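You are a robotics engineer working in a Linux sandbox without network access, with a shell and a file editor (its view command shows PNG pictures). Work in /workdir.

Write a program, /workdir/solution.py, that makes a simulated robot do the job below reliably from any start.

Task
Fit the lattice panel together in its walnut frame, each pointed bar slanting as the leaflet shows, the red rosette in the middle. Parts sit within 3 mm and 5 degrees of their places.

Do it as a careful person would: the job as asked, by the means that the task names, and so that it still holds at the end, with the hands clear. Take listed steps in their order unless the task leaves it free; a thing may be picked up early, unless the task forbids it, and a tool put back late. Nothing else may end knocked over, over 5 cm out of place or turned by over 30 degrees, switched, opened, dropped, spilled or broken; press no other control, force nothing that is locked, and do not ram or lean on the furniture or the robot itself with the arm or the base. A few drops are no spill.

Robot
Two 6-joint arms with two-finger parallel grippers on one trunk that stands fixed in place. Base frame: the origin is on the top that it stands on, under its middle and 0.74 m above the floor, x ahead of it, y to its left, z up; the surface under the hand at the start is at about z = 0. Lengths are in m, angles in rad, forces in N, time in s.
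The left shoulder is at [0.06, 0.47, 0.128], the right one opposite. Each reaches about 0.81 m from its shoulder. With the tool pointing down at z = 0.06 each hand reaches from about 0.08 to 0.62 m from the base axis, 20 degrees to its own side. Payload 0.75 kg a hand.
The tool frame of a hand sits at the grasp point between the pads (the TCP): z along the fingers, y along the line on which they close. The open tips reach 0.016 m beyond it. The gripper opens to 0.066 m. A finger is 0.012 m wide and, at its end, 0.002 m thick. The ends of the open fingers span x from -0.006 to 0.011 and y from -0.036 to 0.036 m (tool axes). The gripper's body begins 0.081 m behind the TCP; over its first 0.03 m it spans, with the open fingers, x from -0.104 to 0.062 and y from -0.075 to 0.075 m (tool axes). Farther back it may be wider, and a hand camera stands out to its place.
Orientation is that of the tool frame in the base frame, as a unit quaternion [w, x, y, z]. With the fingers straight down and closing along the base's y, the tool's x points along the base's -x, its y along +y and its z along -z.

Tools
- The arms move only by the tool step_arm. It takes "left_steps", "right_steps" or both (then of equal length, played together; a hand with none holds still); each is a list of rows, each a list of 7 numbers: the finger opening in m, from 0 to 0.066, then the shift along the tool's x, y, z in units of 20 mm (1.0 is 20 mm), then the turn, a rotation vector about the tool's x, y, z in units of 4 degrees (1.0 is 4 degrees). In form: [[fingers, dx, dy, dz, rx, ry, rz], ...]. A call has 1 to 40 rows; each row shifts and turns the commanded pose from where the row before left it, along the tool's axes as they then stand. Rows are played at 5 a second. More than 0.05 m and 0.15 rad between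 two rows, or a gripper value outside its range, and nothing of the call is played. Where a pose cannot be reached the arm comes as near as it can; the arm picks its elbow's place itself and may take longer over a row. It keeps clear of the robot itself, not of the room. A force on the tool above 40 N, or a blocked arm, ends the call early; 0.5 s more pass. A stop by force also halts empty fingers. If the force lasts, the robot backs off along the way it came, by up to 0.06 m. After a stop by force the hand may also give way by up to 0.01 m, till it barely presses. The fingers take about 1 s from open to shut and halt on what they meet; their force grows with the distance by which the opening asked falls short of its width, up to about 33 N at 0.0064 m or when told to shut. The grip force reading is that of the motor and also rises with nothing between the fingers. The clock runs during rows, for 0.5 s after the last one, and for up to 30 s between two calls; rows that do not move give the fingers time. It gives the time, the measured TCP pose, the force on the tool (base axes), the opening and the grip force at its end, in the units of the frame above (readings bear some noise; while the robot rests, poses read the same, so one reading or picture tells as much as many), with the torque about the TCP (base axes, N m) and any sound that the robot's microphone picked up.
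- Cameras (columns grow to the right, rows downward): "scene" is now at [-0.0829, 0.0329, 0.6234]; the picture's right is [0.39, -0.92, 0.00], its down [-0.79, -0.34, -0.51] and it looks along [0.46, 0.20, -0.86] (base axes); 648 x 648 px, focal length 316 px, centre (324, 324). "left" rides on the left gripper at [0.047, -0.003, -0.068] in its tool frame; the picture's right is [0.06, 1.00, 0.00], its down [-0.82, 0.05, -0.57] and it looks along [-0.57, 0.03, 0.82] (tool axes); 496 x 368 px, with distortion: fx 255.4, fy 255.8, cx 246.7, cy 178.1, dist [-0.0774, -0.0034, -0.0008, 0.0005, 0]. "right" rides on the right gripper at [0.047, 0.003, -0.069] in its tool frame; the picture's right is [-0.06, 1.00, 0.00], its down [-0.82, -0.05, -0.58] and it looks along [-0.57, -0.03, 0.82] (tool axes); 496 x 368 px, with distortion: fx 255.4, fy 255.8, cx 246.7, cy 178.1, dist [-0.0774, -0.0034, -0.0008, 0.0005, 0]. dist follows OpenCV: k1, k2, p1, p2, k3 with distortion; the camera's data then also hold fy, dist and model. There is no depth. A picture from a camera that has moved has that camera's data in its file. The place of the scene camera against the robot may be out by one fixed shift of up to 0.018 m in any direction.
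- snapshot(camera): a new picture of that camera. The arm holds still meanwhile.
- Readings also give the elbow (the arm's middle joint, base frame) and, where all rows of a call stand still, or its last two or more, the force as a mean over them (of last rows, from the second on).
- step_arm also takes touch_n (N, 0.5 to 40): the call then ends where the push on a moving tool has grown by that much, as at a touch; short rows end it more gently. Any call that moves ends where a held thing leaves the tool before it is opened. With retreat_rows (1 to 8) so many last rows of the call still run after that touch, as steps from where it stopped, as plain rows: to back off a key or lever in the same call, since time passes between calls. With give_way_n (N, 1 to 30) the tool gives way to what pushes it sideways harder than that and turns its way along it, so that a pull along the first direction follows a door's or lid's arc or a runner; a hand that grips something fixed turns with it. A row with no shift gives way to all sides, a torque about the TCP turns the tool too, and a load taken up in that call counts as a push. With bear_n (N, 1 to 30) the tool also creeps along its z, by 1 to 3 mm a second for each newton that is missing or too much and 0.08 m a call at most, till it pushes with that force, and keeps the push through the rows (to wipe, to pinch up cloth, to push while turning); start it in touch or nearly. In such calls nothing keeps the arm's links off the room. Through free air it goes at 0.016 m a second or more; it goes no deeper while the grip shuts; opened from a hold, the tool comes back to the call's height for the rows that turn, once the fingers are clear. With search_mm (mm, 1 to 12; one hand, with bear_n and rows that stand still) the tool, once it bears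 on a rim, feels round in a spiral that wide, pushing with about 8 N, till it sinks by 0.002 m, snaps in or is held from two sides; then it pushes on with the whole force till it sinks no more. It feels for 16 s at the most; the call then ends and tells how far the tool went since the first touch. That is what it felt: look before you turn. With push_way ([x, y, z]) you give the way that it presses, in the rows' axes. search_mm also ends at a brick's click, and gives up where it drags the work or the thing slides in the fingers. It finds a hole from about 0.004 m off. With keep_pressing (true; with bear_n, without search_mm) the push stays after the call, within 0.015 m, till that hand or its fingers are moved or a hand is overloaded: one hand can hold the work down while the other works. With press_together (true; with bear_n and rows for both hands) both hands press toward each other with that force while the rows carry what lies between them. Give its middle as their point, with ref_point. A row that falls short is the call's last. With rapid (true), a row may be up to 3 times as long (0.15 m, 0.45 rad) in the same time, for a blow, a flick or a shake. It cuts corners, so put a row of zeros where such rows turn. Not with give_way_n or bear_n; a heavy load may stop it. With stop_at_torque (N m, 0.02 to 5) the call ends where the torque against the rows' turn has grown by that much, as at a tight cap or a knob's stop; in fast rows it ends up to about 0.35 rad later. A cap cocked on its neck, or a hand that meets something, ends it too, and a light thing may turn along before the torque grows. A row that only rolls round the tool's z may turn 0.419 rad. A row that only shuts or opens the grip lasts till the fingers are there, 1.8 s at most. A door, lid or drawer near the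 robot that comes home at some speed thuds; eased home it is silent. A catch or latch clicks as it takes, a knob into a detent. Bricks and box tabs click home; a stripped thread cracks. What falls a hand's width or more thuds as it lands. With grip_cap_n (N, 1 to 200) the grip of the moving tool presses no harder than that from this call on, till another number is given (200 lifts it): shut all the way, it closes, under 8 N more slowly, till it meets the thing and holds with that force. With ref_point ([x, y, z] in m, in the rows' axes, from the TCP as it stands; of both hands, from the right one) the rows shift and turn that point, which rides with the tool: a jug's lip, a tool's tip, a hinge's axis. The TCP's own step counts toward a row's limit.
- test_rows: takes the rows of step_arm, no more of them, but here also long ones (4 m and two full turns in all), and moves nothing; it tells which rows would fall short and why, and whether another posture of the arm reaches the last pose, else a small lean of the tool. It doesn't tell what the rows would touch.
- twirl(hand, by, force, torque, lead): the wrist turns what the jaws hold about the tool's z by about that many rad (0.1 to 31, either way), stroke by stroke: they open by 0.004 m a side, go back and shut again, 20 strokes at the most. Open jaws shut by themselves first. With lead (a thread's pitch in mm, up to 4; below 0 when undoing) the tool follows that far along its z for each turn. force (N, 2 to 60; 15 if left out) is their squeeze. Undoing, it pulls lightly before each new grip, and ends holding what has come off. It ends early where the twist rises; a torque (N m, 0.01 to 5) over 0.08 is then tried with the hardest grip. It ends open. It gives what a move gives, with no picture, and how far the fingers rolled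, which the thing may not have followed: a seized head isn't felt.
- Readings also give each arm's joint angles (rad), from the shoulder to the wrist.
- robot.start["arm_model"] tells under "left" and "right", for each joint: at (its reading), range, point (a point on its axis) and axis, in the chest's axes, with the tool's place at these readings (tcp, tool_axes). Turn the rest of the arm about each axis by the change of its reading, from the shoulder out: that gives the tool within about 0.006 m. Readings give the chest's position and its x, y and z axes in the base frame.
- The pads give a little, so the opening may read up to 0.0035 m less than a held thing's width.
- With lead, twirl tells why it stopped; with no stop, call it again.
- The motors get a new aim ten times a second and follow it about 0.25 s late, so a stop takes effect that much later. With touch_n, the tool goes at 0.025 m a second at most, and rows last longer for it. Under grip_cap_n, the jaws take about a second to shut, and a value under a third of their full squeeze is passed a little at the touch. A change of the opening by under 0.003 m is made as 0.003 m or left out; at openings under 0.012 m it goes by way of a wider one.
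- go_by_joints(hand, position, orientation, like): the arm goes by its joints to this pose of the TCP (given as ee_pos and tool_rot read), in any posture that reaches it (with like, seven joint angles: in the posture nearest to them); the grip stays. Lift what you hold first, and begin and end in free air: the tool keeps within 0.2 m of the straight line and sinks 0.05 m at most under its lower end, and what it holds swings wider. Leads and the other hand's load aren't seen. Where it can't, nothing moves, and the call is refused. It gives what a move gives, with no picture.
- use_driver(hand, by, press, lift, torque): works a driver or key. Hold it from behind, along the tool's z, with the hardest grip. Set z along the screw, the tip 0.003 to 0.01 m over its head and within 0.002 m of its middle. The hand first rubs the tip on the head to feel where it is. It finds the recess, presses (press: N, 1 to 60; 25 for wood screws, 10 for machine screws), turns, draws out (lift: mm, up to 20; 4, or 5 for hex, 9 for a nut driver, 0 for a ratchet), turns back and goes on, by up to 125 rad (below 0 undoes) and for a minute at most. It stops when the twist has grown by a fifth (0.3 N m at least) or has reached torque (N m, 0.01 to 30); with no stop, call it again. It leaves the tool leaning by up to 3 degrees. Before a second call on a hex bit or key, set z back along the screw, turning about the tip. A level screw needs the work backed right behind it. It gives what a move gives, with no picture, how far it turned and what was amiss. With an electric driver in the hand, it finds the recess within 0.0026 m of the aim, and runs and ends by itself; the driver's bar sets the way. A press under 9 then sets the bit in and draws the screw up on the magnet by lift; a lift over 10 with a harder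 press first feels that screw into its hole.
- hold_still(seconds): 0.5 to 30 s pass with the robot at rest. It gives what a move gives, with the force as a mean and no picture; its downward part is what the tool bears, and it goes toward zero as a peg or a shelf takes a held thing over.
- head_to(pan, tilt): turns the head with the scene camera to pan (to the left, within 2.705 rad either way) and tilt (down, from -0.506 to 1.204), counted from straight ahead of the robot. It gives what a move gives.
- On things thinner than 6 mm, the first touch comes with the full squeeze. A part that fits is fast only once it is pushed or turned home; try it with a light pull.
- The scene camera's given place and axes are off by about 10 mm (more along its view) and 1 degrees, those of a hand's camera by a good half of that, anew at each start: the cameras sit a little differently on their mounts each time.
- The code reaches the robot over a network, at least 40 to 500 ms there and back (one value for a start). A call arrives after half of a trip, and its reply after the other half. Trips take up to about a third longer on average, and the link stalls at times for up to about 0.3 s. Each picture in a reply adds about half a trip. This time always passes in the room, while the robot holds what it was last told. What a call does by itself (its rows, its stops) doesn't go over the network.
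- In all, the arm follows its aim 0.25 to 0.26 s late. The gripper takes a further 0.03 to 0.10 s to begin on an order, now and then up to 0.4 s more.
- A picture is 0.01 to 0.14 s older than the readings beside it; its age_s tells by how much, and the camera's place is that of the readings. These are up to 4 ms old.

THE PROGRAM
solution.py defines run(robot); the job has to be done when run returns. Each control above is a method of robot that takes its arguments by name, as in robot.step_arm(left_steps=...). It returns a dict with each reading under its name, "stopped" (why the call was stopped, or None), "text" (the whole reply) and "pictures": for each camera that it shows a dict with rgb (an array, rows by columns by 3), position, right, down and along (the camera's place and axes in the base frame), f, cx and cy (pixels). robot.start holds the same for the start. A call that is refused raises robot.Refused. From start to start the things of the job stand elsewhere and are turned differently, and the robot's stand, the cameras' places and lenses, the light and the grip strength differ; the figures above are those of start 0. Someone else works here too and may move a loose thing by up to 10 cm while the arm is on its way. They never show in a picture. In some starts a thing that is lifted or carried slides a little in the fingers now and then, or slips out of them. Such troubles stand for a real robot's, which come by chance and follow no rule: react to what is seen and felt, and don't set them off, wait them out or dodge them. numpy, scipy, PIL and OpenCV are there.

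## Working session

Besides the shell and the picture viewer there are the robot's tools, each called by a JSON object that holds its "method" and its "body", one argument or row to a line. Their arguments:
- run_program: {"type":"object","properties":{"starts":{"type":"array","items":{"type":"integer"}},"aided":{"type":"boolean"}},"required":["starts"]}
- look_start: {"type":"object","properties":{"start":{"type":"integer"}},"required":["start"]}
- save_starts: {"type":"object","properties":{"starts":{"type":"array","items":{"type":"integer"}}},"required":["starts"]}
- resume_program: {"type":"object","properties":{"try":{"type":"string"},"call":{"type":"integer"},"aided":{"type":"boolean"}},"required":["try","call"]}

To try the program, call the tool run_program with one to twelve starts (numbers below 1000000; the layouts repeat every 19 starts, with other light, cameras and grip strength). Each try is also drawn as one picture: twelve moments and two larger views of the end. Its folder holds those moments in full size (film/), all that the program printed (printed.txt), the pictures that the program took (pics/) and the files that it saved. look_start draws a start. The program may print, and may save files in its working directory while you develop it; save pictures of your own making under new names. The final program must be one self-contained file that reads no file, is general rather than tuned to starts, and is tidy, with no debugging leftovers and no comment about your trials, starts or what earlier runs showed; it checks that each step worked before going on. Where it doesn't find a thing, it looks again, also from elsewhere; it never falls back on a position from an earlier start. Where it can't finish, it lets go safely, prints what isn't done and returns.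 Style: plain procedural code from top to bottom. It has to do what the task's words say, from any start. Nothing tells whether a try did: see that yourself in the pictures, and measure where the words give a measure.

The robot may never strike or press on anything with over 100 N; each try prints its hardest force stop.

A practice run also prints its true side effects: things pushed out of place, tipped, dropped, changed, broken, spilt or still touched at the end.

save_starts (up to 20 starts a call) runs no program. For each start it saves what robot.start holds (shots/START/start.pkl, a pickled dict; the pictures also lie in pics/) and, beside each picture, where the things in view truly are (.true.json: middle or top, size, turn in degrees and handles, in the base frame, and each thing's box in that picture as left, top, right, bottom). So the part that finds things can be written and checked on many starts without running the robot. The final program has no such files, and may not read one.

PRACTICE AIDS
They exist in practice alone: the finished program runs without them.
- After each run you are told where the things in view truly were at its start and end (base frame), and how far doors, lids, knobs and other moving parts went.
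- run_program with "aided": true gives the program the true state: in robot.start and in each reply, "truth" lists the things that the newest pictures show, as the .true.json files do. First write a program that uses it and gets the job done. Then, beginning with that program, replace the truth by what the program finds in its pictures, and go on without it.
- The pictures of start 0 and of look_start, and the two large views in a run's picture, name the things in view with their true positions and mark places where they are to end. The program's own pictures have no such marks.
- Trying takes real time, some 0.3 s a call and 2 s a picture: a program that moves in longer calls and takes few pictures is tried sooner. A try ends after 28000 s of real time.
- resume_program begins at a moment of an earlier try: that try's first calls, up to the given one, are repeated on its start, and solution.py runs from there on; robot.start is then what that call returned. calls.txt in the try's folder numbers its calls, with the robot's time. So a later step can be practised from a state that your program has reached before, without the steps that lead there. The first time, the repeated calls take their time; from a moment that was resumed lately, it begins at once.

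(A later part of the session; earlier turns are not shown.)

```bash
cd /workdir; cat src/a_vision.py
```

```text
"""Fits the lattice panel together in its walnut frame.

Both hands and the scene camera are calibrated on the frame, and the bars' slants are read from the leaflet. Then each part
is found, gripped and worked into its place, one foot first, while the hand's camera tracks both the part and the panel.
Poses are 4 x 4 matrices in the base frame unless said otherwise; lengths are in m and angles in rad.
"""
import cv2
import numpy as np
from scipy.optimize import least_squares, linear_sum_assignment
from scipy.spatial.transform import Rotation

MAT, FELT, WALNUT, MAPLE, OAK, RED, BLACK, WHITE, ANY, NOT_RED = range(10)
# per material: mean and spread of ln(R/G), ln(B/G) and ln(brightness / the mat's brightness)
COLOURS = np.array([
    [-0.14, -0.125, -0.15, 0.045, 0.045, 0.40],
    [-0.13, 0.19, -0.55, 0.06, 0.08, 0.35],
    [0.25, -0.15, -0.55, 0.075, 0.07, 0.55],
    [0.04, -0.17, 0.30, 0.05, 0.065, 0.30],
    [0.18, -0.46, -0.05, 0.07, 0.11, 0.42],
    [0.85, -0.25, -0.45, 0.28, 0.16, 0.50],
    [-0.02, -0.02, -1.30, 0.05, 0.06, 0.45],
    [-0.02, 0.00, 0.25, 0.04, 0.045, 0.35]])
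# per material: how readily it passes for each of them in glare or deep shade
ALIKE = np.float32([
    [1.0, 0.2, 0.0, 0.0, 0.0, 0.0, 0.3, 0.1],
    [0.1, 1.0, 0.0, 0.0, 0.0, 0.0, 0.8, 0.0],
    [0.0, 0.0, 1.0, 0.0, 0.1, 0.1, 0.2, 0.0],
    [0.0, 0.0, 0.1, 1.0, 0.3, 0.0, 0.0, 0.9],
    [0.0, 0.0, 0.4, 0.4, 1.0, 0.0, 0.0, 0.1],
    [0.0, 0.0, 0.1, 0.0, 0.0, 1.0, 0.0, 0.0],
    [0.0, 0.0, 0.0, 0.0, 0.0, 0.0, 1.0, 0.0],
    [0.0, 0.0, 0.0, 0.0, 0.0, 0.0, 0.0, 1.0],
    [0.8, 0.8, 0.8, 0.8, 0.8, 0.8, 0.8, 0.8],
    [0.9, 0.9, 0.9, 0.9, 0.9, 0.0, 0.9, 0.9]])
# so many points on one edge count for about as much as that edge can
LINE = 10


# ---------------------------------------------------------------- poses

def turn(v):
    return cv2.Rodrigues(np.array(v, float))[0]


def turn_of(R):
    return Rotation.from_matrix(R).as_rotvec()


def squared(axes):
    """The rotation matrix nearest to these three axes."""
    return Rotation.from_matrix(np.array(axes).T).as_matrix()


def placed(p, R=None):
    T = np.eye(4)
    T[:3, 3] = p
    if R is not None:
        T[:3, :3] = R
    return T


def flat(x, y, z, yaw):
    """A level pose."""
    return placed([x, y, z], turn([0, 0, yaw]))


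def yaw_of(T):
    return np.arctan2(T[1, 0], T[0, 0])


def wrapped(angle, period=2 * np.pi):
    return (angle + period / 2) % period - period / 2


def inv(T):
    return placed(-T[:3, :3].T @ T[:3, 3], T[:3, :3].T)


def apply(T, P):
    return np.asarray(P, float) @ T[:3, :3].T + T[:3, 3]


def twist(d):
    """The pose of a shift and a rotation vector."""
    return placed(d[:3], turn(d[3:]))


def twist_of(T):
    return np.r_[T[:3, 3], turn_of(T[:3, :3])]


# ---------------------------------------------------------------- models of the parts

def prism(outline, z0, z1, material):
    """A convex upright prism as planes (normal, offset); the outline runs anticlockwise."""
    a = np.array(outline, float)
    d = np.roll(a, -1, 0) - a
    n = np.c_[d[:, 1], -d[:, 0]] / np.linalg.norm(d, axis=1)[:, None]
    planes = np.c_[n, np.zeros(len(a)), (n * a).sum(1)]
    return np.vstack([planes, [0, 0, 1, z1], [0, 0, -1, -z0]]), material


def box(x0, x1, y0, y1, z0, z1, material):
    return prism([(x0, y0), (x1, y0), (x1, y1), (x0, y1)], z0, z1, material)


def rim(outline, z, closed=True):
    """The level edges along an outline."""
    pts = [(x, y, z) for x, y in outline]
    return list(zip(pts, pts[1:] + pts[:1] if closed else pts[1:]))


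def posts(outline, z0, z1):
    """The upright edges at an outline's corners."""
    return [((x, y, z0), (x, y, z1)) for x, y in outline]


def shape(solids, edges, spacing=0.002):
    """A model to track: its solids and points spread along its edges."""
    points, tangents, ids = [], [], []
    for k, (a, b) in enumerate(edges):
        a, b = np.array(a, float), np.array(b, float)
        length = np.linalg.norm(b - a)
        n = max(2, round(length / spacing)) if length > 0.003 else 1
        points.append(a + (b - a) * ((np.arange(n) + 0.5) / n)[:, None])
        tangents.append(np.tile((b - a) / n, (n, 1)))
        ids += [k] * n
    return dict(solids=solids, points=np.vstack(points), tangents=np.vstack(tangents), ids=np.array(ids))


def rotated(solids, edges, Q):
    return [(np.c_[p[:, :3] @ Q.T, p[:, 3]], m) for p, m in solids], [(Q @ a, Q @ b) for a, b in edges]


def frame_shape(OUT=0.1077, IN=0.09215, POCKET=0.0971, SLOT=0.0045, PITCH=0.032, TOP=0.022, FLOOR=0.0063):
    solids, edges = [box(-IN, IN, -IN, IN, 0, FLOOR, FELT)], []
    line = [(IN, -IN)]
    for c in (-PITCH, PITCH):
        line += [(IN, c - SLOT), (POCKET, c - SLOT), (POCKET, c + SLOT), (IN, c + SLOT)]
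    line.append((IN, IN))
    for k in range(4):
        side = [box(POCKET, OUT, -OUT, OUT, 0, TOP, WALNUT), box(IN, POCKET, -IN, IN, 0, FLOOR, FELT)]
        for a, b in ((-POCKET, -PITCH - SLOT), (-PITCH + SLOT, PITCH - SLOT), (PITCH + SLOT, POCKET)):
            side.append(box(IN, POCKET, a, b, 0, TOP, WALNUT))
        outer = [(OUT, -OUT), (OUT, OUT)]
        lines = rim(line, TOP, False) + rim(line, FLOOR, False) + posts(line[1:-1], FLOOR, TOP)
        lines += rim(outer, TOP, False) + posts(outer[:1], 0, TOP)
        side, lines = rotated(side, lines, turn([0, 0, k * np.pi / 2]))
        solids += side
        edges += lines
    return shape(solids, edges)


def strip_shape(notch_up, L=0.0965, W=0.004, H=0.009, PITCH=0.032, NOTCH=0.0048):
    s = 1 if notch_up else -1
    solids = [box(-L, L, -W, W, *sorted((0, -s * H)), MAPLE)]
    profile = [(-L, -s * H), (-L, s * H)]
    for a, b in ((-L, -PITCH - NOTCH), (-PITCH + NOTCH, PITCH - NOTCH), (PITCH + NOTCH, L)):
        solids.append(box(a, b, -W, W, *sorted((0, s * H)), MAPLE))
    for c in (-PITCH, PITCH):
        profile += [(c - NOTCH, s * H), (c - NOTCH, 0), (c + NOTCH, 0), (c + NOTCH, s * H)]
    profile += [(L, s * H), (L, -s * H)]
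    edges = [((x, -W, z), (x, W, z)) for x, z in profile if abs(x) == L]
    for y in (-W, W):
        pts = [(x, y, z) for x, z in profile]
        edges += list(zip(pts, pts[1:] + pts[:1]))
    return shape(solids, edges)


def flat_strip_shape(L=0.0965, W=0.009, H=0.004):
    outline = [(-L, -W), (L, -W), (L, W), (-L, W)]
    return shape([prism(outline, -H, H, MAPLE)], rim(outline, H) + rim(outline, -H) + posts(outline, -H, H))


def bar_shape(roll, L=0.039, W=0.004, H=0.009, POINT=0.0043):
    outline = [(-L, 0), (POINT - L, -W), (L - POINT, -W), (L, 0), (L - POINT, W), (POINT - L, W)]
    edges = rim(outline, H) + rim(outline, -H) + posts(outline, -H, H)
    return shape(*rotated([prism(outline, -H, H, OAK)], edges, turn([roll, 0, 0])), 0.0015)


def rosette_shape(R=0.0269, H=0.013):
    ring = [(R * np.cos(a), R * np.sin(a)) for a in np.arange(48) * np.pi / 24]
    return shape([prism(ring, -H, H, RED)], rim(ring, H) + rim(ring, -H))


# ---------------------------------------------------------------- pictures, and fitting models to them

def colour_features(rgb):
    ln = np.log(rgb + 8)
    return np.stack([ln[..., 0] - ln[..., 1], ln[..., 2] - ln[..., 1], np.log(rgb.mean(-1) + 8)], -1)


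def mat_colour(F, known):
    """Among these pixels' colour features, those of the mat, the greenest large surface; the known ones if little of it shows."""
    F = F[F[:, 2] > min(4.0, np.median(F[:, 2]))]
    if known is None:
        hues = np.arange(-0.6, 0.6, 0.01)
        counts = np.histogram2d(F[:, 0], F[:, 1], np.r_[hues, 0.6] - 0.005)[0]
        counts = cv2.GaussianBlur(counts, (0, 0), 2)
        best = np.argmax(counts * (counts > 0.05 * counts.max()) * np.exp(-20 * (hues[:, None] + hues)))
        known = np.r_[hues[best // len(hues)], hues[best % len(hues)], 5.0]
    alike = F[np.linalg.norm(F[:, :2] - known[:2], axis=1) < 0.08]
    return np.r_[np.median(alike[:, :2], 0), np.percentile(alike[:, 2], 70)] if len(alike) > 1000 else known


def camera_pose(pic):
    return placed(pic['position'], squared([pic['right'], pic['down'], pic['along']]))


def undistorted(pic):
    """A picture as a pinhole camera would have taken it."""
    rgb = pic['rgb'].astype(np.float32)
    f, cx, cy = pic['f'], pic['cx'] - 0.5, pic['cy'] - 0.5
    valid = np.ones(rgb.shape[:2], np.uint8)
    if 'dist' in pic:
        K = np.array([[f, 0, cx], [0, pic['fy'], cy], [0, 0, 1]])
        cx, cy, size = cx + 35, cy + 25, (rgb.shape[1] + 70, rgb.shape[0] + 50)
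        maps = cv2.initUndistortRectifyMap(K, np.array(pic['dist'], float), None,
                                           np.array([[f, 0, cx], [0, f, cy], [0, 0, 1]]), size, cv2.CV_32FC1)
        rgb = np.clip(cv2.remap(rgb, *maps, cv2.INTER_CUBIC), 0, 255)
        valid = cv2.erode(cv2.remap(valid, *maps, cv2.INTER_NEAREST), np.ones((5, 5), np.uint8))
    return dict(rgb=rgb, valid=valid, fingers=np.zeros_like(valid), f=f, c=np.array([cx, cy]), T=camera_pose(pic))


def classified(view, mat=None):
    """The view with the likelihood of each material at each pixel; colours are judged against the mat's."""
    features = colour_features(cv2.GaussianBlur(view['rgb'], (0, 0), 0.9))
    mat = mat_colour(features[::2, ::2][(view['valid'] > view['fingers'])[::2, ::2]], mat)
    F = (features - (mat - [*COLOURS[MAT, :2], 0])).astype(np.float32)
    grain = (2.0 / np.exp(features[..., 2]))[..., None] ** 2 * np.float32([1, 1, 0])
    score = []
    for c in COLOURS.astype(np.float32):
        var = c[3:] ** 2 + grain
        score.append(-3.5 * np.log1p(((F - c[:3]) ** 2 / var).sum(-1) / 4) - 0.5 * np.log(var.prod(-1)))
    score = np.exp(np.stack(score, -1))
    likely = score / score.sum(-1, keepdims=True) * view['valid'][..., None]
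    return dict(view, likely=likely.astype(np.float32), mat=mat)


def pixels(view, P):
    X = apply(inv(view['T']), P)
    return X[..., :2] / np.maximum(X[..., 2:], 1e-3) * view['f'] + view['c']


def rays(view, uv):
    d = np.concatenate([(uv - view['c']) / view['f'], np.ones(uv.shape[:-1] + (1,))], -1) @ view['T'][:3, :3].T
    return d / np.linalg.norm(d, axis=-1, keepdims=True)


def sample(image, uv):
    uv = uv.astype(np.float32)
    flat_uv = uv.reshape(-1, uv.shape[-2], 2)
    layers = [np.ascontiguousarray(image[..., k:k + 4]) for k in range(0, image.shape[2], 4)]
    parts = [cv2.remap(layer, flat_uv, None, cv2.INTER_LINEAR) for layer in layers]
    return np.concatenate([p.reshape(uv.shape[:-1] + (-1,)) for p in parts], -1)


def cast(bodies, origin, dirs):
    """Distance, material and surface normal of what each ray meets first; the mat if nothing else."""
    dist = np.full(len(dirs), 9.0)
    material = np.full(len(dirs), MAT)
    normal = np.tile([0, 0, 1.0], (len(dirs), 1))
    for body in bodies:
        R = body['T'][:3, :3]
        o, d = (origin - body['T'][:3, 3]) @ R, dirs @ R
        radius = np.linalg.norm(body['shape']['points'], axis=1).max() + 0.003
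        near = np.flatnonzero(o @ o - (d @ o) ** 2 < radius ** 2)
        d = d[near].T
        for planes, m in body['shape']['solids']:
            slope = planes[:, :3] @ d
            t = (planes[:, 3] - planes[:, :3] @ o)[:, None] / np.where(slope == 0, 1e-12, slope)
            entries = np.where(slope < 0, t, -9)
            t0 = entries.max(0, initial=-9)
            hit = (t0 > 0) & (t0 < np.where(slope < 0, 9, t).min(0, initial=9)) & (t0 < dist[near] - 1e-6)
            k = near[hit]
            dist[k], material[k] = t0[hit], m
            normal[k] = planes[entries[:, hit].argmax(0), :3] @ R.T
    return dist, material, normal


def visible_edges(view, bodies):
    """The models' edge points that the view should show, with the materials on their two sides."""
    tracked = [k for k, b in enumerate(bodies) if 'sigma' in b]
    owner = np.concatenate([np.full(len(bodies[k]['shape']['points']), k) for k in tracked])
    local = np.vstack([bodies[k]['shape']['points'] for k in tracked])
    ids = np.concatenate([bodies[k]['shape']['ids'] for k in tracked])
    P = np.vstack([apply(bodies[k]['T'], bodies[k]['shape']['points']) for k in tracked])
    step = np.vstack([bodies[k]['shape']['tangents'] @ bodies[k]['T'][:3, :3].T for k in tracked])
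    uv = pixels(view, P)
    along = pixels(view, P + step) - uv
    span = np.linalg.norm(along, axis=1)
    h, w = view['fingers'].shape
    origin = view['T'][:3, 3]
    ok = (uv > 3).all(1) & (uv < [w - 4, h - 4]).all(1) & ((P - origin) @ view['T'][:3, 2] > 0.02) & (span > 0.3)
    k = np.flatnonzero(ok)
    held = np.array([b.get('held', False) for b in bodies])[owner]
    at_finger = np.zeros(len(uv), bool)
    at_finger[k] = view['fingers'][uv[k, 1].astype(int), uv[k, 0].astype(int)]
    k = k[held[k] | ~at_finger[k]]
    k = k[cast(bodies, origin, rays(view, uv[k]))[0] > np.linalg.norm(P[k] - origin, axis=1) - 4e-4]
    n = np.c_[-along[k, 1], along[k, 0]] / span[k, None]
    probes = uv[k, None] + n[:, None] * np.array([-3, -0.4, 0.4, 3])[:, None]
    _, material, normal = cast(bodies, origin, rays(view, probes).reshape(-1, 3))
    material, up = material.reshape(-1, 4), normal[:, 2].reshape(-1, 4) > 0.7
    own = np.array([b['shape']['solids'][0][1] for b in bodies])[owner[k]]
    behind = (held[k] | (own == RED))[:, None] & (material != own[:, None])
    material, up = np.where(behind, np.where(own == RED, NOT_RED, ANY)[:, None], material), up | behind
    plain = (material[:, 0] == material[:, 1]) & (material[:, 2] == material[:, 3])
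    sharp = (up[:, 0] == up[:, 1]) & (up[:, 2] == up[:, 3])
    good = plain & ((material[:, 1] != material[:, 2]) | (sharp & (up[:, 1] != up[:, 2])))
    weight = np.minimum(span[k] / 4, 1) * np.where(sharp, 1, 0.15)
    to_finger = at_finger[k] * (1 * behind[:, 2] - behind[:, 1])
    k = k[good]
    line = np.unique(owner[k] * 1000 + ids[k], return_inverse=True)[1]
    return dict(owner=owner[k], local=local[k], uv=uv[k], n=n[good], a=material[good, 1], b=material[good, 2],
                rising=np.where(up[good, 2], 1, -1), weight=weight[good], line=line, to_finger=to_finger[good])


def find_edges(view, e, reach):
    """For each expected edge point, the offset in pixels to the real edge, whether there is one, and whether a finger hides it."""
    s = np.arange(-reach - 4, reach + 4.1, 0.5)
    uv = e['uv'][:, None] + e['n'][:, None] * s[:, None]
    side = np.c_[e['n'][:, 1], -e['n'][:, 0]][:, None]
    rgb = (sample(view['rgb'], uv - side) + sample(view['rgb'], uv) + sample(view['rgb'], uv + side)) / 3
    likely = sample(view['likely'], uv)
    rows = np.arange(len(uv))
    pa, pb = (np.einsum('nsm,nm->ns', likely, ALIKE[e[k]]) for k in 'ab')
    match = np.sqrt((pa[:, :-16] + pa[:, 3:-13]) * (pb[:, 16:] + pb[:, 13:-3])) / 2
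    change = (rgb[:, 10:-6] - rgb[:, 6:-10]) / np.sqrt(rgb[:, 8:-8].mean(-1, keepdims=True) + 20)
    same = e['a'] == e['b']
    brighter = change.sum(-1) * e['rising'][:, None] / 1.7
    strength = np.where(same[:, None], np.maximum(brighter, -0.7 * brighter), np.linalg.norm(change, axis=-1))
    score = match * np.minimum(strength, 1 + 0.2 * strength) * (1 - 0.35 * (s[8:-8] / reach) ** 2)
    best = score.argmax(1)
    found = (match[rows, best] > 0.4) & (strength[rows, best] > np.where(same, 1.2, 0.9)) & (best > 0) & (best < score.shape[1] - 1)
    window = rgb[rows[:, None], best[:, None] + np.arange(2, 15)]
    towards = window[:, -3:].mean(1) - window[:, :3].mean(1)
    slope = np.maximum((np.diff(window, axis=1) * towards[:, None]).sum(-1), 0) ** 2 + 1e-9
    offset = s[8:-8][best] + (slope * np.arange(-2.75, 2.8, 0.5)).sum(1) / slope.sum(1)
    middle = likely[:, len(s) // 2 - 5:len(s) // 2 + 6]
    hidden = (middle[..., BLACK] + 1 - middle.sum(-1)).max(1) > 0.5
    return offset, found, hidden


def match_edges(views, bodies, reach):
    """The edge points of all the views, each with what was found near it; None if there are hardly any."""
    matches = []
    for k, view in enumerate(views):
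        e = visible_edges(view, bodies)
        if len(e['uv']) >= 5:
            offset, found, hidden = find_edges(view, e, reach)
            matches.append(dict(e, target=e['uv'] + e['n'] * offset[:, None], found=found, hidden=hidden,
                                view=np.full(len(found), k), line=e['line'] * len(views) + k))
    return {key: np.concatenate([e[key] for e in matches]) for key in matches[0]} if matches else None


def fit(views, bodies, reaches=(12, 6, 3, 2)):
    """Moves the bodies, each within its sigma, until their edges lie on those in the views, which are all of one camera.
    Those that ride also move with the first. Each gets its support: the share of its edges in sight that were met."""
    sigma = np.concatenate([b.get('sigma', np.zeros(6)) for b in bodies])
    rides = np.array([b.get('rides', False) for b in bodies])
    pivots = [placed(b.get('pivot', np.zeros(3))) for b in bodies]
    x, free = np.zeros(len(sigma)), sigma > 0
    f, centre = views[0]['f'], views[0]['c']
    for b in bodies:
        b.update(support=0.0, met=0.0, shown=0.0)
    for reach in reaches:
        e = match_edges(views, bodies, reach)
        if e is None:
            return None
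        eyes = np.array([view['T'] for view in views])[e['view']]
        trust = e['found'] * e['weight']
        trust /= 1 + np.bincount(e['line'], trust)[e['line']] / LINE
        for tolerance in (reach, reach * 0.6, reach * 0.35, reach * 0.25):
            Ts = np.array([b['T'] for b in bodies])
            P = np.einsum('nij,nj->ni', Ts[e['owner'], :3, :3], e['local']) + Ts[e['owner'], :3, 3]
            X = np.einsum('nji,nj->ni', eyes[:, :3, :3], P - eyes[:, :3, 3])
            error = ((e['target'] - X[:, :2] / X[:, 2:] * f - centre) * e['n']).sum(1)
            g = np.einsum('nij,nj->ni', eyes[:, :3, :3], f / X[:, 2:] * np.c_[e['n'], -(e['n'] * X[:, :2]).sum(1) / X[:, 2]])
            J = np.zeros((len(X), len(sigma)))
            for k, T in enumerate(Ts @ pivots):
                moved = (e['owner'] == k) | (rides[e['owner']] & (k == 0))
                if free[6 * k]:
                    J[moved, 6 * k:6 * k + 6] = np.c_[g[moved] @ T[:3, :3], np.cross(P[moved] - T[:3, 3], g[moved]) @ T[:3, :3]]
            J = J[:, free] * sigma[free]
            # a finger may cover a held part's edge, so the border between them can only push that edge outward
            covered = e['hidden'] & (error * e['to_finger'] < 0)
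            weight = trust * ~covered / (1 + (error / tolerance) ** 2) ** 2 / (0.35 + 0.1 * reach) ** 2
            H = J.T @ (J * weight[:, None]) + np.eye(free.sum())
            d = np.zeros(len(sigma))
            d[free] = np.linalg.solve(H, J.T @ (weight * error) - x[free] / sigma[free]) * sigma[free]
            x += d
            carry = bodies[0]['T'] @ twist(d[:6]) @ inv(bodies[0]['T'])
            for k, b in enumerate(bodies):
                if free[6 * k]:
                    b['T'] = (carry @ b['T'] if rides[k] else b['T']) @ pivots[k] @ twist(d[6 * k:6 * k + 6]) @ inv(pivots[k])
    e['good'] = e['found'] & (np.abs(error) < 1.1)
    cov = np.zeros((len(sigma), len(sigma)))
    cov[np.ix_(free, free)] = np.linalg.inv(H) * np.outer(sigma[free], sigma[free])
    for k, b in enumerate(bodies):
        weight = e['weight'] * (e['owner'] == k) / (1 + np.bincount(e['line'], e['weight'])[e['line']] / LINE)
        met, shown = weight[e['good']].sum(), weight[e['good'] | ~e['hidden']].sum()
        b.update(met=met, shown=shown, support=met / (shown + 0.3), cov=cov[6 * k:6 * k + 6, 6 * k:6 * k + 6])
    return e
```

```bash
cd /workdir; cat src/b_find.py src/c_arm.py
```

```text
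# ---------------------------------------------------------------- finding things

# A strip is a lower one if its notches are on top and an upper one if they are underneath; a flat part lies on its side.
SHAPES = dict(frame=frame_shape(), lower=strip_shape(True), upper=strip_shape(False), strip=strip_shape(False), bar=bar_shape(0),
              rosette=rosette_shape(), flat_strip=flat_strip_shape(), flat_bar=bar_shape(np.pi / 2))
SORT = {kind: 'strip' if kind in ('lower', 'upper') else kind for kind in SHAPES}
FAMILY = {kind: sort.replace('flat_', '') for kind, sort in SORT.items()}
# per sort: materials, half length, half width and height
OUTLINES = dict(frame=([WALNUT], 0.1077, 0.1077, 0.022), rosette=([RED], 0.0275, 0.0275, 0.026),
                strip=([MAPLE, WHITE], 0.0965, 0.004, 0.018), flat_strip=([MAPLE, WHITE], 0.0965, 0.009, 0.008),
                bar=([OAK], 0.037, 0.004, 0.018), flat_bar=([OAK], 0.038, 0.009, 0.008))
# per family: the headings, in degrees, at which it is looked for
YAWS = dict(frame=np.arange(-45, 45, 3), strip=np.arange(-90, 90, 2.5), bar=np.arange(-90, 90, 6), rosette=[0])
# how far a leaflet leans back per height; the middle and half size of the table's map, and the size of its cells
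LEAN = 0.364
TABLE = (np.array([0.33, 0.0]), np.array([0.36, 0.8]))
CELL = 0.004


def table_grid(centre, half, cell):
    """A grid of points on the table."""
    xs, ys = (c + np.arange(-h, h + cell / 2, cell) for c, h in zip(centre, np.broadcast_to(half, 2)))
    return np.stack(np.meshgrid(xs, ys, 0.0, indexing='ij'), -1)[:, :, 0]


def seen_at(view, P):
    """The likelihood of each material where the view shows these points; all zero outside the picture."""
    ahead = (P - view['T'][:3, 3]) @ view['T'][:3, 2] > 0.02
    return sample(view['likely'], np.where(ahead[..., None], pixels(view, P), -9))


def outline_masks(kind, yaw, cell):
    """From above: the inside of a thing, a band along its sides and the spots beyond its ends."""
    _, length, width, _ = OUTLINES[kind]
    n = int(np.ceil((np.hypot(length, width) + 0.014) / cell))
    x, y = np.meshgrid(np.arange(-n, n + 1) * cell, np.arange(-n, n + 1) * cell, indexing='ij')
    u, v = np.abs(x * np.cos(yaw) + y * np.sin(yaw)), np.abs(y * np.cos(yaw) - x * np.sin(yaw))
    if kind == 'frame':
        off = np.abs(np.maximum(u, v) - 0.1) - 0.0077
    elif kind == 'rosette':
        off = np.hypot(u, v) - length
    else:
        off = np.maximum(u - length, v - width)
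    band = (off > 0.005) & (off < 0.011)
    masks = [off < -0.001, band, band & (v < width) if width < length else band]
    return [m.astype(np.float32) / m.sum() for m in masks]


def find_things(view, kind, centre, half, cell, least=0.5, base=0.0):
    """Places (score, pose) where the view shows a thing of this kind standing at the height base, the best first."""
    materials, length, width, height = OUTLINES[kind]
    grid = table_grid(centre, np.add(half, length), cell)
    levels = np.stack([seen_at(view, grid + [0, 0, base + height * k]) for k in (0.3 if kind == 'frame' else 0.15, 0.5, 0.85)])
    hidden = 1 - levels.sum(-1) + levels[..., BLACK]
    solid = (levels[..., materials].sum(-1) + 0.45 * hidden).min(0)
    ground = (levels[..., MAT] + levels[..., FELT] + 0.45 * hidden).max(0)
    beside = solid if kind == 'frame' else (solid + 1 - ground) / 2
    yaws = np.radians(YAWS[FAMILY[kind]])
    scores = []
    for yaw in yaws:
        inside, band, ends = outline_masks(kind, yaw, cell)
        filled = cv2.filter2D(solid, -1, inside - 0.3 * ends, borderType=cv2.BORDER_CONSTANT)
        scores.append(filled - 0.8 * cv2.filter2D(beside, -1, band))
    scores = np.array(scores)
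    best, which = scores.max(0), scores.argmax(0)
    best[(np.abs(grid[..., :2] - centre) > half).any(-1)] = 0
    found = []
    while best.max() > least and len(found) < 12:
        at = np.unravel_index(best.argmax(), best.shape)
        T = flat(*grid[at][:2], 0 if kind == 'frame' else base + height / 2, yaws[which[at]])
        found.append((best[at], T))
        best[(np.abs(apply(inv(T), grid)[..., :2]) < [length + 0.012, width + 0.009]).all(-1)] = 0
    return found


def distance_map(free):
    """For each cell of the table, how far it lies from the nearest one that isn't free; below 0 among those."""
    free = free.astype(np.uint8)
    return (cv2.distanceTransform(free, cv2.DIST_L2, 5) - cv2.distanceTransform(1 - free, cv2.DIST_L2, 5)) * CELL


def on_map(distances, P):
    cells = np.clip(np.rint((P[..., :2] - TABLE[0] + TABLE[1]) / CELL).astype(int), 0, np.array(distances.shape) - 1)
    return distances[cells[..., 0], cells[..., 1]]


def find_easels(views):
    """For each y of the table, the x from which on a leaflet or the wall stands on it, leaning back."""
    grid = table_grid(*TABLE, CELL)
    covered = np.zeros(grid.shape[:2], np.uint8)
    for view in views:
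        levels = np.stack([seen_at(view, grid + [LEAN * z, 0, z]) for z in np.r_[0.002:0.04:0.003, 0.04:0.16:0.013]])
        paper = levels[..., MAPLE] + levels[..., WHITE]
        here = (paper[0] > 0.5) & (paper.mean(0) > 0.3) & (levels[..., MAT].max(0) < 0.5) & (grid[..., 0] > 0.3)
        covered |= cv2.morphologyEx(here.astype(np.uint8), cv2.MORPH_OPEN, np.ones((1, 9), np.uint8))
    covered[-1] = 1
    foot = covered.argmax(0)
    foot = cv2.morphologyEx(foot.astype(np.uint8)[None], cv2.MORPH_OPEN, np.ones((1, 25), np.uint8))[0]
    return dict(y=grid[0, :, 1], x=grid[foot, 0, 0], distance=distance_map(np.arange(len(grid))[:, None] < foot))


def easel_distance(easels, P):
    """How far points stay from the leaflets and the wall."""
    return np.maximum(on_map(easels['distance'], P - P[..., 2:] * [LEAN, 0, 0]), P[..., 2] - 0.28)


def read_slants(view, easels):
    """The leaflet's view from above: per cell, row by row, how clearly its bar rises (+) or falls (-) to the right."""
    ys, zs = np.arange(0.7, -0.5, -0.001), np.arange(0.2, -0.02, -0.001)
    foot = np.interp(ys, easels['y'], cv2.medianBlur(easels['x'].astype(np.float32)[None], 5)[0])
    uv = pixels(view, np.stack(np.broadcast_arrays(foot + LEAN * zs[:, None], ys, zs[:, None]), -1))
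    red = sample(view['likely'], uv)[..., RED]
    light = sample(view['rgb'], uv).mean(-1)
    paper = cv2.morphologyEx(cv2.blur(light, (5, 5)), cv2.MORPH_CLOSE, np.ones((125, 125), np.uint8))
    drawing, fullest = None, 0.85
    for share in (0.4, 0.5, 0.6, 0.7):
        dark = np.zeros(light.shape, np.uint8)
        outlines = cv2.findContours((light < share * paper).astype(np.uint8), cv2.RETR_LIST, cv2.CHAIN_APPROX_NONE)[0]
        for outline in outlines:
            if max(cv2.boundingRect(outline)[2:]) < 170:
                cv2.fillPoly(dark, [outline], 1)
        dark = cv2.morphologyEx(dark, cv2.MORPH_OPEN, np.ones((17, 17), np.uint8))
        for contour in cv2.findContours(dark, cv2.RETR_EXTERNAL, cv2.CHAIN_APPROX_NONE)[0]:
            (u, v), size, angle = cv2.minAreaRect(contour)
            full = cv2.contourArea(contour) / (size[0] * size[1] + 1)
            shapely = 70 < min(size) and max(size) < min(135, 1.25 * min(size)) and abs(wrapped(angle, 90)) < 8
            if shapely and full > fullest and red[int(v), int(u)] > 0.4:
                drawing, fullest = contour[:, 0], full
    if drawing is None:
        return None
    rim_px = uv[drawing[:, 1], drawing[:, 0]].astype(np.float32)
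    square = np.array([[-1, -1], [1, -1], [1, 1], [-1, 1]])
    corners = rim_px[(drawing @ square.T).argmax(0)]
    centre = corners.mean(0)
    corners = centre + (corners - centre) * np.sqrt(cv2.contourArea(rim_px) / cv2.contourArea(corners))
    to_picture = cv2.getPerspectiveTransform(np.float32(0.1077 * square), np.float32(corners))
    steps = np.r_[-0.02:-0.007:6j, 0.007:0.02:6j]
    cells = np.array([(c, r) for r in (-0.064, 0, 0.064) for c in (-0.064, 0, 0.064)])
    lines = cells[:, None, None] + np.array([[1, -1], [1, 1]])[:, None] * steps[:, None]
    lines = cv2.perspectiveTransform(lines.reshape(-1, len(steps), 2), to_picture)
    wood = sample(view['rgb'], lines)[..., 0].reshape(9, 2, -1).mean(-1)
    return np.log((wood[:, 0] + 1) / (wood[:, 1] + 1)).reshape(3, 3)


# ---------------------------------------------------------------- the arms

# the joints that move, among an arm's seven readings
JOINTS = [0, 1, 3, 4, 5, 6]
# how far the shoulder and the elbow give per N m, and how far the other joints trail their aim
GIVE = 0.0083
DRAG = np.array([0.004, 0, 0, 0.0015, 0.001, 0.004])
OPEN = 0.066
# the height at which a hand clears what lies on the table, and how far an arm's first joint may turn
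TRAVEL = 0.08
WAIST = 1.335
DOWN = np.diag([1.0, -1.0, -1.0])
NOTHING = np.zeros((0, 3))
# in tool axes: points on the gripper's body, its camera and its fingers, and one finger's outline as the camera sees it
BODY = np.array([(x, y, z) for z in (-0.081, -0.111) for x, y in
                 ((-0.104, -0.03), (-0.104, 0.03), (-0.03, -0.075), (-0.03, 0.075), (0.035, -0.075), (0.035, 0), (0.035, 0.075))]
                + [(-0.104, 0, -0.15), (0, -0.075, -0.081), (0, 0.075, -0.081)]
                + [(x, y, -0.2) for x in (-0.035, 0.035) for y in (-0.035, 0.035)])
CAMERA = np.array([(x, y, z) for x, z in ((0.064, -0.056), (0.075, -0.078)) for y in (-0.022, 0.022)])
FINGERS = np.array([(0, y, z) for y, z in ((-0.02, 0.012), (0.02, 0.012), (-0.045, -0.04), (0.045, -0.04))])
FINGER = np.array([(7.7, 0, 16), (-1.5, 0, 16), (-30, 5, -62), (-10, 100, -55), (19, 70, -37), (19, 24, -36), (7.7, 2, 16)]) * 1e-3


def make_arm(start, hand):
    """An arm's model and state. Its errors are six offsets of the joints and six of the camera on its mount."""
    model = start['arm_model'][hand]
    chest = placed(start['chest position'], squared(start['chest axes']))
    axes = np.array(model['axis'])[JOINTS] @ chest[:3, :3].T
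    home = chest @ placed(model['tcp'], squared(model['tool_axes']))
    at = np.array(model['at'])[JOINTS]
    return dict(hand=hand, at=at, read=at, home=home, aim=home, limits=np.array(model['range'])[JOINTS],
                axes=axes / np.linalg.norm(axes, axis=1)[:, None], points=apply(chest, np.array(model['point'])[JOINTS]),
                mount=inv(home) @ camera_pose(start['pictures'][hand]), errors=np.zeros(12), way=np.zeros(6), sag=np.zeros(6),
                doubt=1e-3, opening=OPEN, width=start[hand + '_gripper_width'], load=NOTHING, parked=False)


def forward(arm, q, jacobian=False):
    """The tool's pose at these joint angles."""
    R, t = np.eye(3), np.zeros(3)
    axes, points = np.zeros((6, 3)), np.zeros((6, 3))
    for j in range(6):
        axes[j], points[j] = R @ arm['axes'][j], R @ arm['points'][j] + t
        S = turn(axes[j] * (q[j] - arm['at'][j]))
        R, t = S @ R, S @ (t - points[j]) + points[j]
    T = placed(t, R) @ arm['home']
    return (T, np.c_[np.cross(axes, T[:3, 3] - points), axes].T) if jacobian else T


def gap(A, B):
    """The shift and the turn from pose A to pose B, in base axes."""
    return np.r_[B[:3, 3] - A[:3, 3], turn_of(B[:3, :3] @ A[:3, :3].T)]


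def solve(arm, T, q):
    """The joint angles near q that put the tool at T; None if there are none."""
    q = np.array(q, float)
    for _ in range(15):
        now, J = forward(arm, q, True)
        error = gap(now, T)
        if np.abs(error).max() < 2e-5:
            return q
        step = np.linalg.solve(J.T @ J + 1e-6 * np.eye(6), J.T @ error)
        q += step * min(1, 0.5 / np.abs(step).max())
    return None


def posture(arm, T):
    """The joint angles, elbow up, that put the tool at T with some room to spare; None if there are none."""
    out = apply(T, [0, 0, -0.2]) - arm['points'][1]
    if not 0.15 < np.linalg.norm(out) < 0.592:
        return None
    side, bearing = np.sign(arm['axes'][0, 2]), np.arctan2(out[1], out[0])
    spread, rise = np.arccos(np.linalg.norm(out) / 0.607), np.arctan2(out[2], np.hypot(*out[:2]))
    q = np.array([side * bearing, 1.37 - rise - spread, 0.2 + 2 * spread, 0, np.pi / 2 + rise - spread, 0])
    now, J = forward(arm, q, True)
    q[5] = np.sign(J[5, 5]) * wrapped(yaw_of(T) - yaw_of(now))
    q = solve(arm, T, q)
    if q is None:
        return None
    q[5] = wrapped(q[5] - arm['errors'][5]) + arm['errors'][5]
    room = np.minimum(q - arm['errors'][:6] - arm['limits'][:, 0], arm['limits'][:, 1] - q + arm['errors'][:6])
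    return q if room.min() > 0.09 and q[4] > 0.2 and abs(q[0] - arm['errors'][0]) < WAIST + 0.01 else None


def joints(arm):
    return arm['read'] + arm['errors'][:6]


def tool(arm):
    """Where the tool truly is, as far as the calibration tells."""
    return forward(arm, joints(arm))


def true_camera(arm, read, errors):
    return forward(arm, read + errors[:6]) @ arm['mount'] @ twist(errors[6:])


def take_reading(job, reply):
    for hand, arm in job['arms'].items():
        q = np.array(reply[hand + '_joint angles'])[JOINTS]
        T, J = forward(arm, q, True)
        arm['read'] = q + np.linalg.pinv(J[:3]) @ (reply[hand + '_ee_pos'] - T[:3, 3])
        arm['width'], force = reply[hand + '_gripper_width'], reply[hand + '_wrist_force']
        arm['torque'] = J.T @ np.r_[force, np.cross(-0.2 * T[:3, 2], force)]


def mask_fingers(view, T, width):
    for side in (-1, 1):
        outline = (FINGER + [0, width / 2, 0]) * [1, side, 1]
        cv2.fillPoly(view['fingers'], [pixels(view, apply(T, outline)).astype(np.int32)], 1)
    view['fingers'] = cv2.dilate(view['fingers'], np.ones((15, 15), np.uint8))


def look(job, arm):
    """A new view from the hand's camera."""
    view = undistorted(job['robot'].snapshot(camera=arm['hand'])['pictures'][arm['hand']])
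    read = solve(arm, view['T'] @ inv(arm['mount']), arm['read'])
    arm['read'] = arm['read'] if read is None else read
    view['T'] = true_camera(arm, arm['read'], arm['errors'])
    mask_fingers(view, tool(arm), arm['width'])
    view = classified(view, arm.get('mat'))
    arm.setdefault('mat', view['mat'])
    return view


def trailing(arm, q):
    """How far friction keeps each joint behind its aim, on the way that it is going; the shoulder's grows with its load."""
    reach = np.linalg.norm((apply(forward(arm, q), [0, 0, -0.2]) - arm['points'][1])[:2])
    torque = np.where(arm['way'] > 0, [0, 2.3 * reach, 0.8, 0, 0, 0], [0, 4 * reach, 1.05, 0, 0, 0])
    return arm['way'] * (DRAG + GIVE * torque)


def learn_sag(arm, lag, distance):
    """Refines each joint's sag from how far off its aim it came to rest, less what friction and contact account for."""
    behind = arm['way'] * DRAG
    behind[1:3] = -GIVE * arm['torque'][1:3]
    doubt = arm['doubt'] + 0.001 ** 2 + (0.015 * distance) ** 2
    gain = doubt / (doubt + 0.004 ** 2)
    arm.update(sag=arm['sag'] + gain * (lag + behind - arm['sag']), doubt=doubt * (1 - gain))


def play(job, arm, rows):
    """Plays rows and takes the readings. False if they were refused, stopped or fell short."""
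    try:
        reply = job['robot'].step_arm(**{arm['hand'] + '_steps': rows})
    except job['robot'].Refused:
        note('REFUSED')  #D
        reply = None
    else:
        take_reading(job, reply)
    if reply is None or reply['stopped'] or 'out of reach' in reply['text']:
        arm.update(aim=forward(arm, arm['read']), way=np.zeros(6))
        return False
    return True


def follow(job, arm, path, opening=None):
    """Takes the arm through these joint angles, a row each, aiming past the joints' friction. False if it was stopped."""
    arm['opening'] = arm['opening'] if opening is None else opening
    arm['parked'] = False
    first = last = joints(arm)
    rows = []
    for q in path:
        moves = np.abs(q - last) > 0.0012
        arm['way'], last = np.where(moves, np.sign(q - last), arm['way']), np.where(moves, q, last)
        asked = q - arm['errors'][:6] - arm['sag'] + trailing(arm, q)
        aim = forward(arm, asked)
        step = twist_of(inv(arm['aim']) @ aim)
        n = int(max(np.linalg.norm(step[:3]) / 0.048, np.linalg.norm(step[3:]) / 0.145)) + 1
        for k in range(n):
            shift = turn(-step[3:] * k / n) @ step[:3] / n
            rows.append([float(v) for v in (arm['opening'], *shift / 0.02, *step[3:] / n / np.radians(4))])
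        arm['aim'] = aim
    for k in range(0, len(rows), 40):
        if not play(job, arm, rows[k:k + 40]):
            return False
    learn_sag(arm, arm['read'] - asked, np.linalg.norm((joints(arm) - first)[:5]))
    DBG['miss'] = gap(forward(arm, path[-1]), tool(arm))  #D
    DBG['follows'].append(dict(hand=arm['hand'], time=DBG['time'], first=first, path=np.array(path), end=joints(arm), miss=DBG['miss'], sag=arm['sag'], torque=arm['torque'], way=arm['way'], caller=[sys._getframe(i).f_code.co_name for i in (1, 2, 3)]))  #D
    return True


def between(A, B, t):
    d = gap(A, B) * t
    return placed(A[:3, 3] + d[:3], turn(d[3:]) @ A[:3, :3])


def glide(job, arm, poses, opening=None, pace=0.02):
    """Takes the tool in straight lines through these poses, by pace a row at the most."""
    path, A = [joints(arm)], tool(arm)
    for B in poses:
        d = gap(A, B)
        n = int(max(np.linalg.norm(d[:3]), 0.15 * np.linalg.norm(d[3:])) / pace) + 1
        for k in range(1, n + 1):
            path.append(solve(arm, between(A, B, k / n), path[-1]))
            if path[-1] is None:
                return False
        A = B
    return follow(job, arm, path[1:], opening)


def settle(job, arm, T, within=0.001, tries=4):
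    """Corrects the tool's pose until the readings put it at T."""
    for _ in range(tries):
        error = gap(tool(arm), T)
        if max(np.linalg.norm(error[:3]), 0.1 * np.linalg.norm(error[3:])) < within:
            return True
        if not glide(job, arm, [T]):
            return False
    return np.linalg.norm(gap(tool(arm), T)[:3]) < 0.004


def grip(job, arm, opening, rows=1):
    """Moves the fingers alone."""
    arm['opening'] = opening
    play(job, arm, [[float(opening), 0, 0, 0, 0, 0, 0]] * rows)


def raised(T, height):
    return placed([0, 0, height]) @ T


def backed(T, distance):
    return T @ placed([0, 0, -distance])


def carried(Ts, points):
    """Where these points, given in a pose's own axes, lie for each of many poses."""
    return np.einsum('...ij,nj->...ni', Ts[..., :3, :3], points) + Ts[..., None, :3, 3]


def clearance(job, Ts, load):
    """How far a hand at each of these poses, with what it holds, stays from the leaflets, the trunk and the arms' bases."""
    P = carried(Ts, np.vstack([BODY, FINGERS, CAMERA, load]))
    room = np.minimum(easel_distance(job['easels'], P), np.hypot(P[..., 0], P[..., 1]) - np.where(P[..., 2] < 0.03, 0.05, 0.035))
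    radius = np.repeat([0.088, 0.088, 0.06, 0.07], [len(BODY), len(FINGERS), len(CAMERA), len(load)])
    for arm in job['arms'].values():
        off = np.linalg.norm(P[..., :2] - arm['points'][1, :2], axis=-1)
        room = np.minimum(room, np.maximum(off - radius, P[..., 2] - 0.22))
    return room.min(-1)


def strain(job, arm, Ts):
    """How awkward each of these working poses and the way down to it are: 0 if easy, infinite if out of reach."""
    above = Ts.copy()
    above[..., 2, 3] = np.maximum(above[..., 2, 3], TRAVEL)
    both = np.stack([Ts, above])
    out = carried(both, [[0, 0, -0.2]])[..., 0, :] - arm['points'][1]
    reach, bearing = np.linalg.norm(out, axis=-1), np.arctan2(out[0, ..., 1], out[0, ..., 0])
    waist = np.abs(bearing - np.sign(arm['axes'][0, 2]) * arm['errors'][0])
    slope = np.arcsin(out[..., 2] / reach) - np.arccos(np.minimum(reach / 0.607, 1))
    forearm = np.stack([np.cos(bearing) * np.cos(slope), np.sin(bearing) * np.cos(slope), np.sin(slope)], -1)
    hinge = np.cross(forearm, Ts[..., :3, 2])
    bend = np.linalg.norm(hinge, axis=-1)
    roll = np.arccos(np.clip((hinge * Ts[..., :3, 1]).sum(-1) / (bend + 1e-9), -1, 1))
    room = clearance(job, both, NOTHING).min(0)
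    low = carried(Ts, np.vstack([BODY, CAMERA]))[..., 2].min(-1)
    margins = np.stack([(0.59 - reach.max(0)) / 0.04, (reach.min(0) - 0.155) / 0.03, (WAIST - waist) / 0.05,
                        (2.75 - roll.max(0)) / 0.3, (bend.min(0) - 0.3) / 0.2, (room - 0.008) / 0.03, (low - 0.022) / 0.025])
    return np.where(margins.min(0) > 0, 6 * (np.maximum(1 - margins, 0) ** 2).sum(0), np.inf)


def ahead_of_shoulder(arm, radius, height, bearing=0.0):
    return flat(*arm['points'][1, :2], height, bearing + np.pi) @ placed([-radius, 0, 0], DOWN)


def spread_out(arm, stops):
    """Joint angles, a row apart, on the way through these stops."""
    path = []
    for a, b in zip(stops, stops[1:]):
        speed = forward(arm, (a + b) / 2, True)[1] @ (b - a)
        n = int(max(np.linalg.norm(speed[:3]) / 0.035, np.linalg.norm(speed[3:]) / 0.125)) + 1
        path += [a + (b - a) * k / n for k in range(1, n + 1)]
    return path


def travel(job, arm, T, opening=None):
    """Parks the other arm and takes this one's tool to T."""
    for other in job['arms'].values():
        if other is not arm and not other['parked'] and not park(job, other):
            return False
    return swing(job, arm, T, opening)


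def swing(job, arm, T, opening=None):
    """Takes the tool to T above the things on the table, by the shortest way round that stays clear."""
    now = tool(arm)
    lift = max(TRAVEL - now[2, 3], 0.055 - apply(now, arm['load'])[:, 2].min(initial=1))
    if lift > 0.015 and not glide(job, arm, [raised(now, lift)]):
        return False
    a, b, goal = joints(arm), posture(arm, raised(T, max(0, TRAVEL - T[2, 3]))), posture(arm, T)
    if b is None or goal is None:
        return False
    ways = [[a, b], [a, np.r_[a[:5], b[5]], b], [a, np.r_[b[:5], a[5]], b]]
    for radius in (0.44, 0.36, 0.28):
        tucked = posture(arm, ahead_of_shoulder(arm, radius, max(tool(arm)[2, 3], TRAVEL + 0.01)))
        if tucked is None:
            continue
        via = [[np.r_[waist, tucked[1:5], roll] for roll in (a[5], b[5])] for waist in (a[0], b[0])]
        ways += [[a, via[0][0], via[1][1], b], [a, via[0][0], via[0][1], via[1][1], b], [a, via[0][0], via[1][0], via[1][1], b]]
    best = None
    for stops in ways:
        path = spread_out(arm, stops + [goal])
        poses = np.array([forward(arm, q) for q in path])
        room = np.minimum(clearance(job, poses, arm['load']), poses[:, 2, 3] - min(TRAVEL, T[2, 3]) + 0.035)
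        cost = len(path) + 3000 * np.maximum(0.02 - room, 0).max() + 300 * np.maximum(0.02 - room, 0).sum()
        if best is None or cost < best[0]:
            best = cost, path
        if room.min() > 0.02 and stops is ways[0]:
            break
    path = [a] + best[1]
    return follow(job, arm, path[1:-1] + [goal + (path[-2] - goal) * rest for rest in (0.4, 0.12, 0)], opening)


def park(job, arm):
    """Takes the hand up and in front of its shoulder, clear of the work."""
    T = ahead_of_shoulder(arm, 0.27, 0.27)
    arm['parked'] = swing(job, arm, T) or swing(job, arm, T)
    return arm['parked']
```

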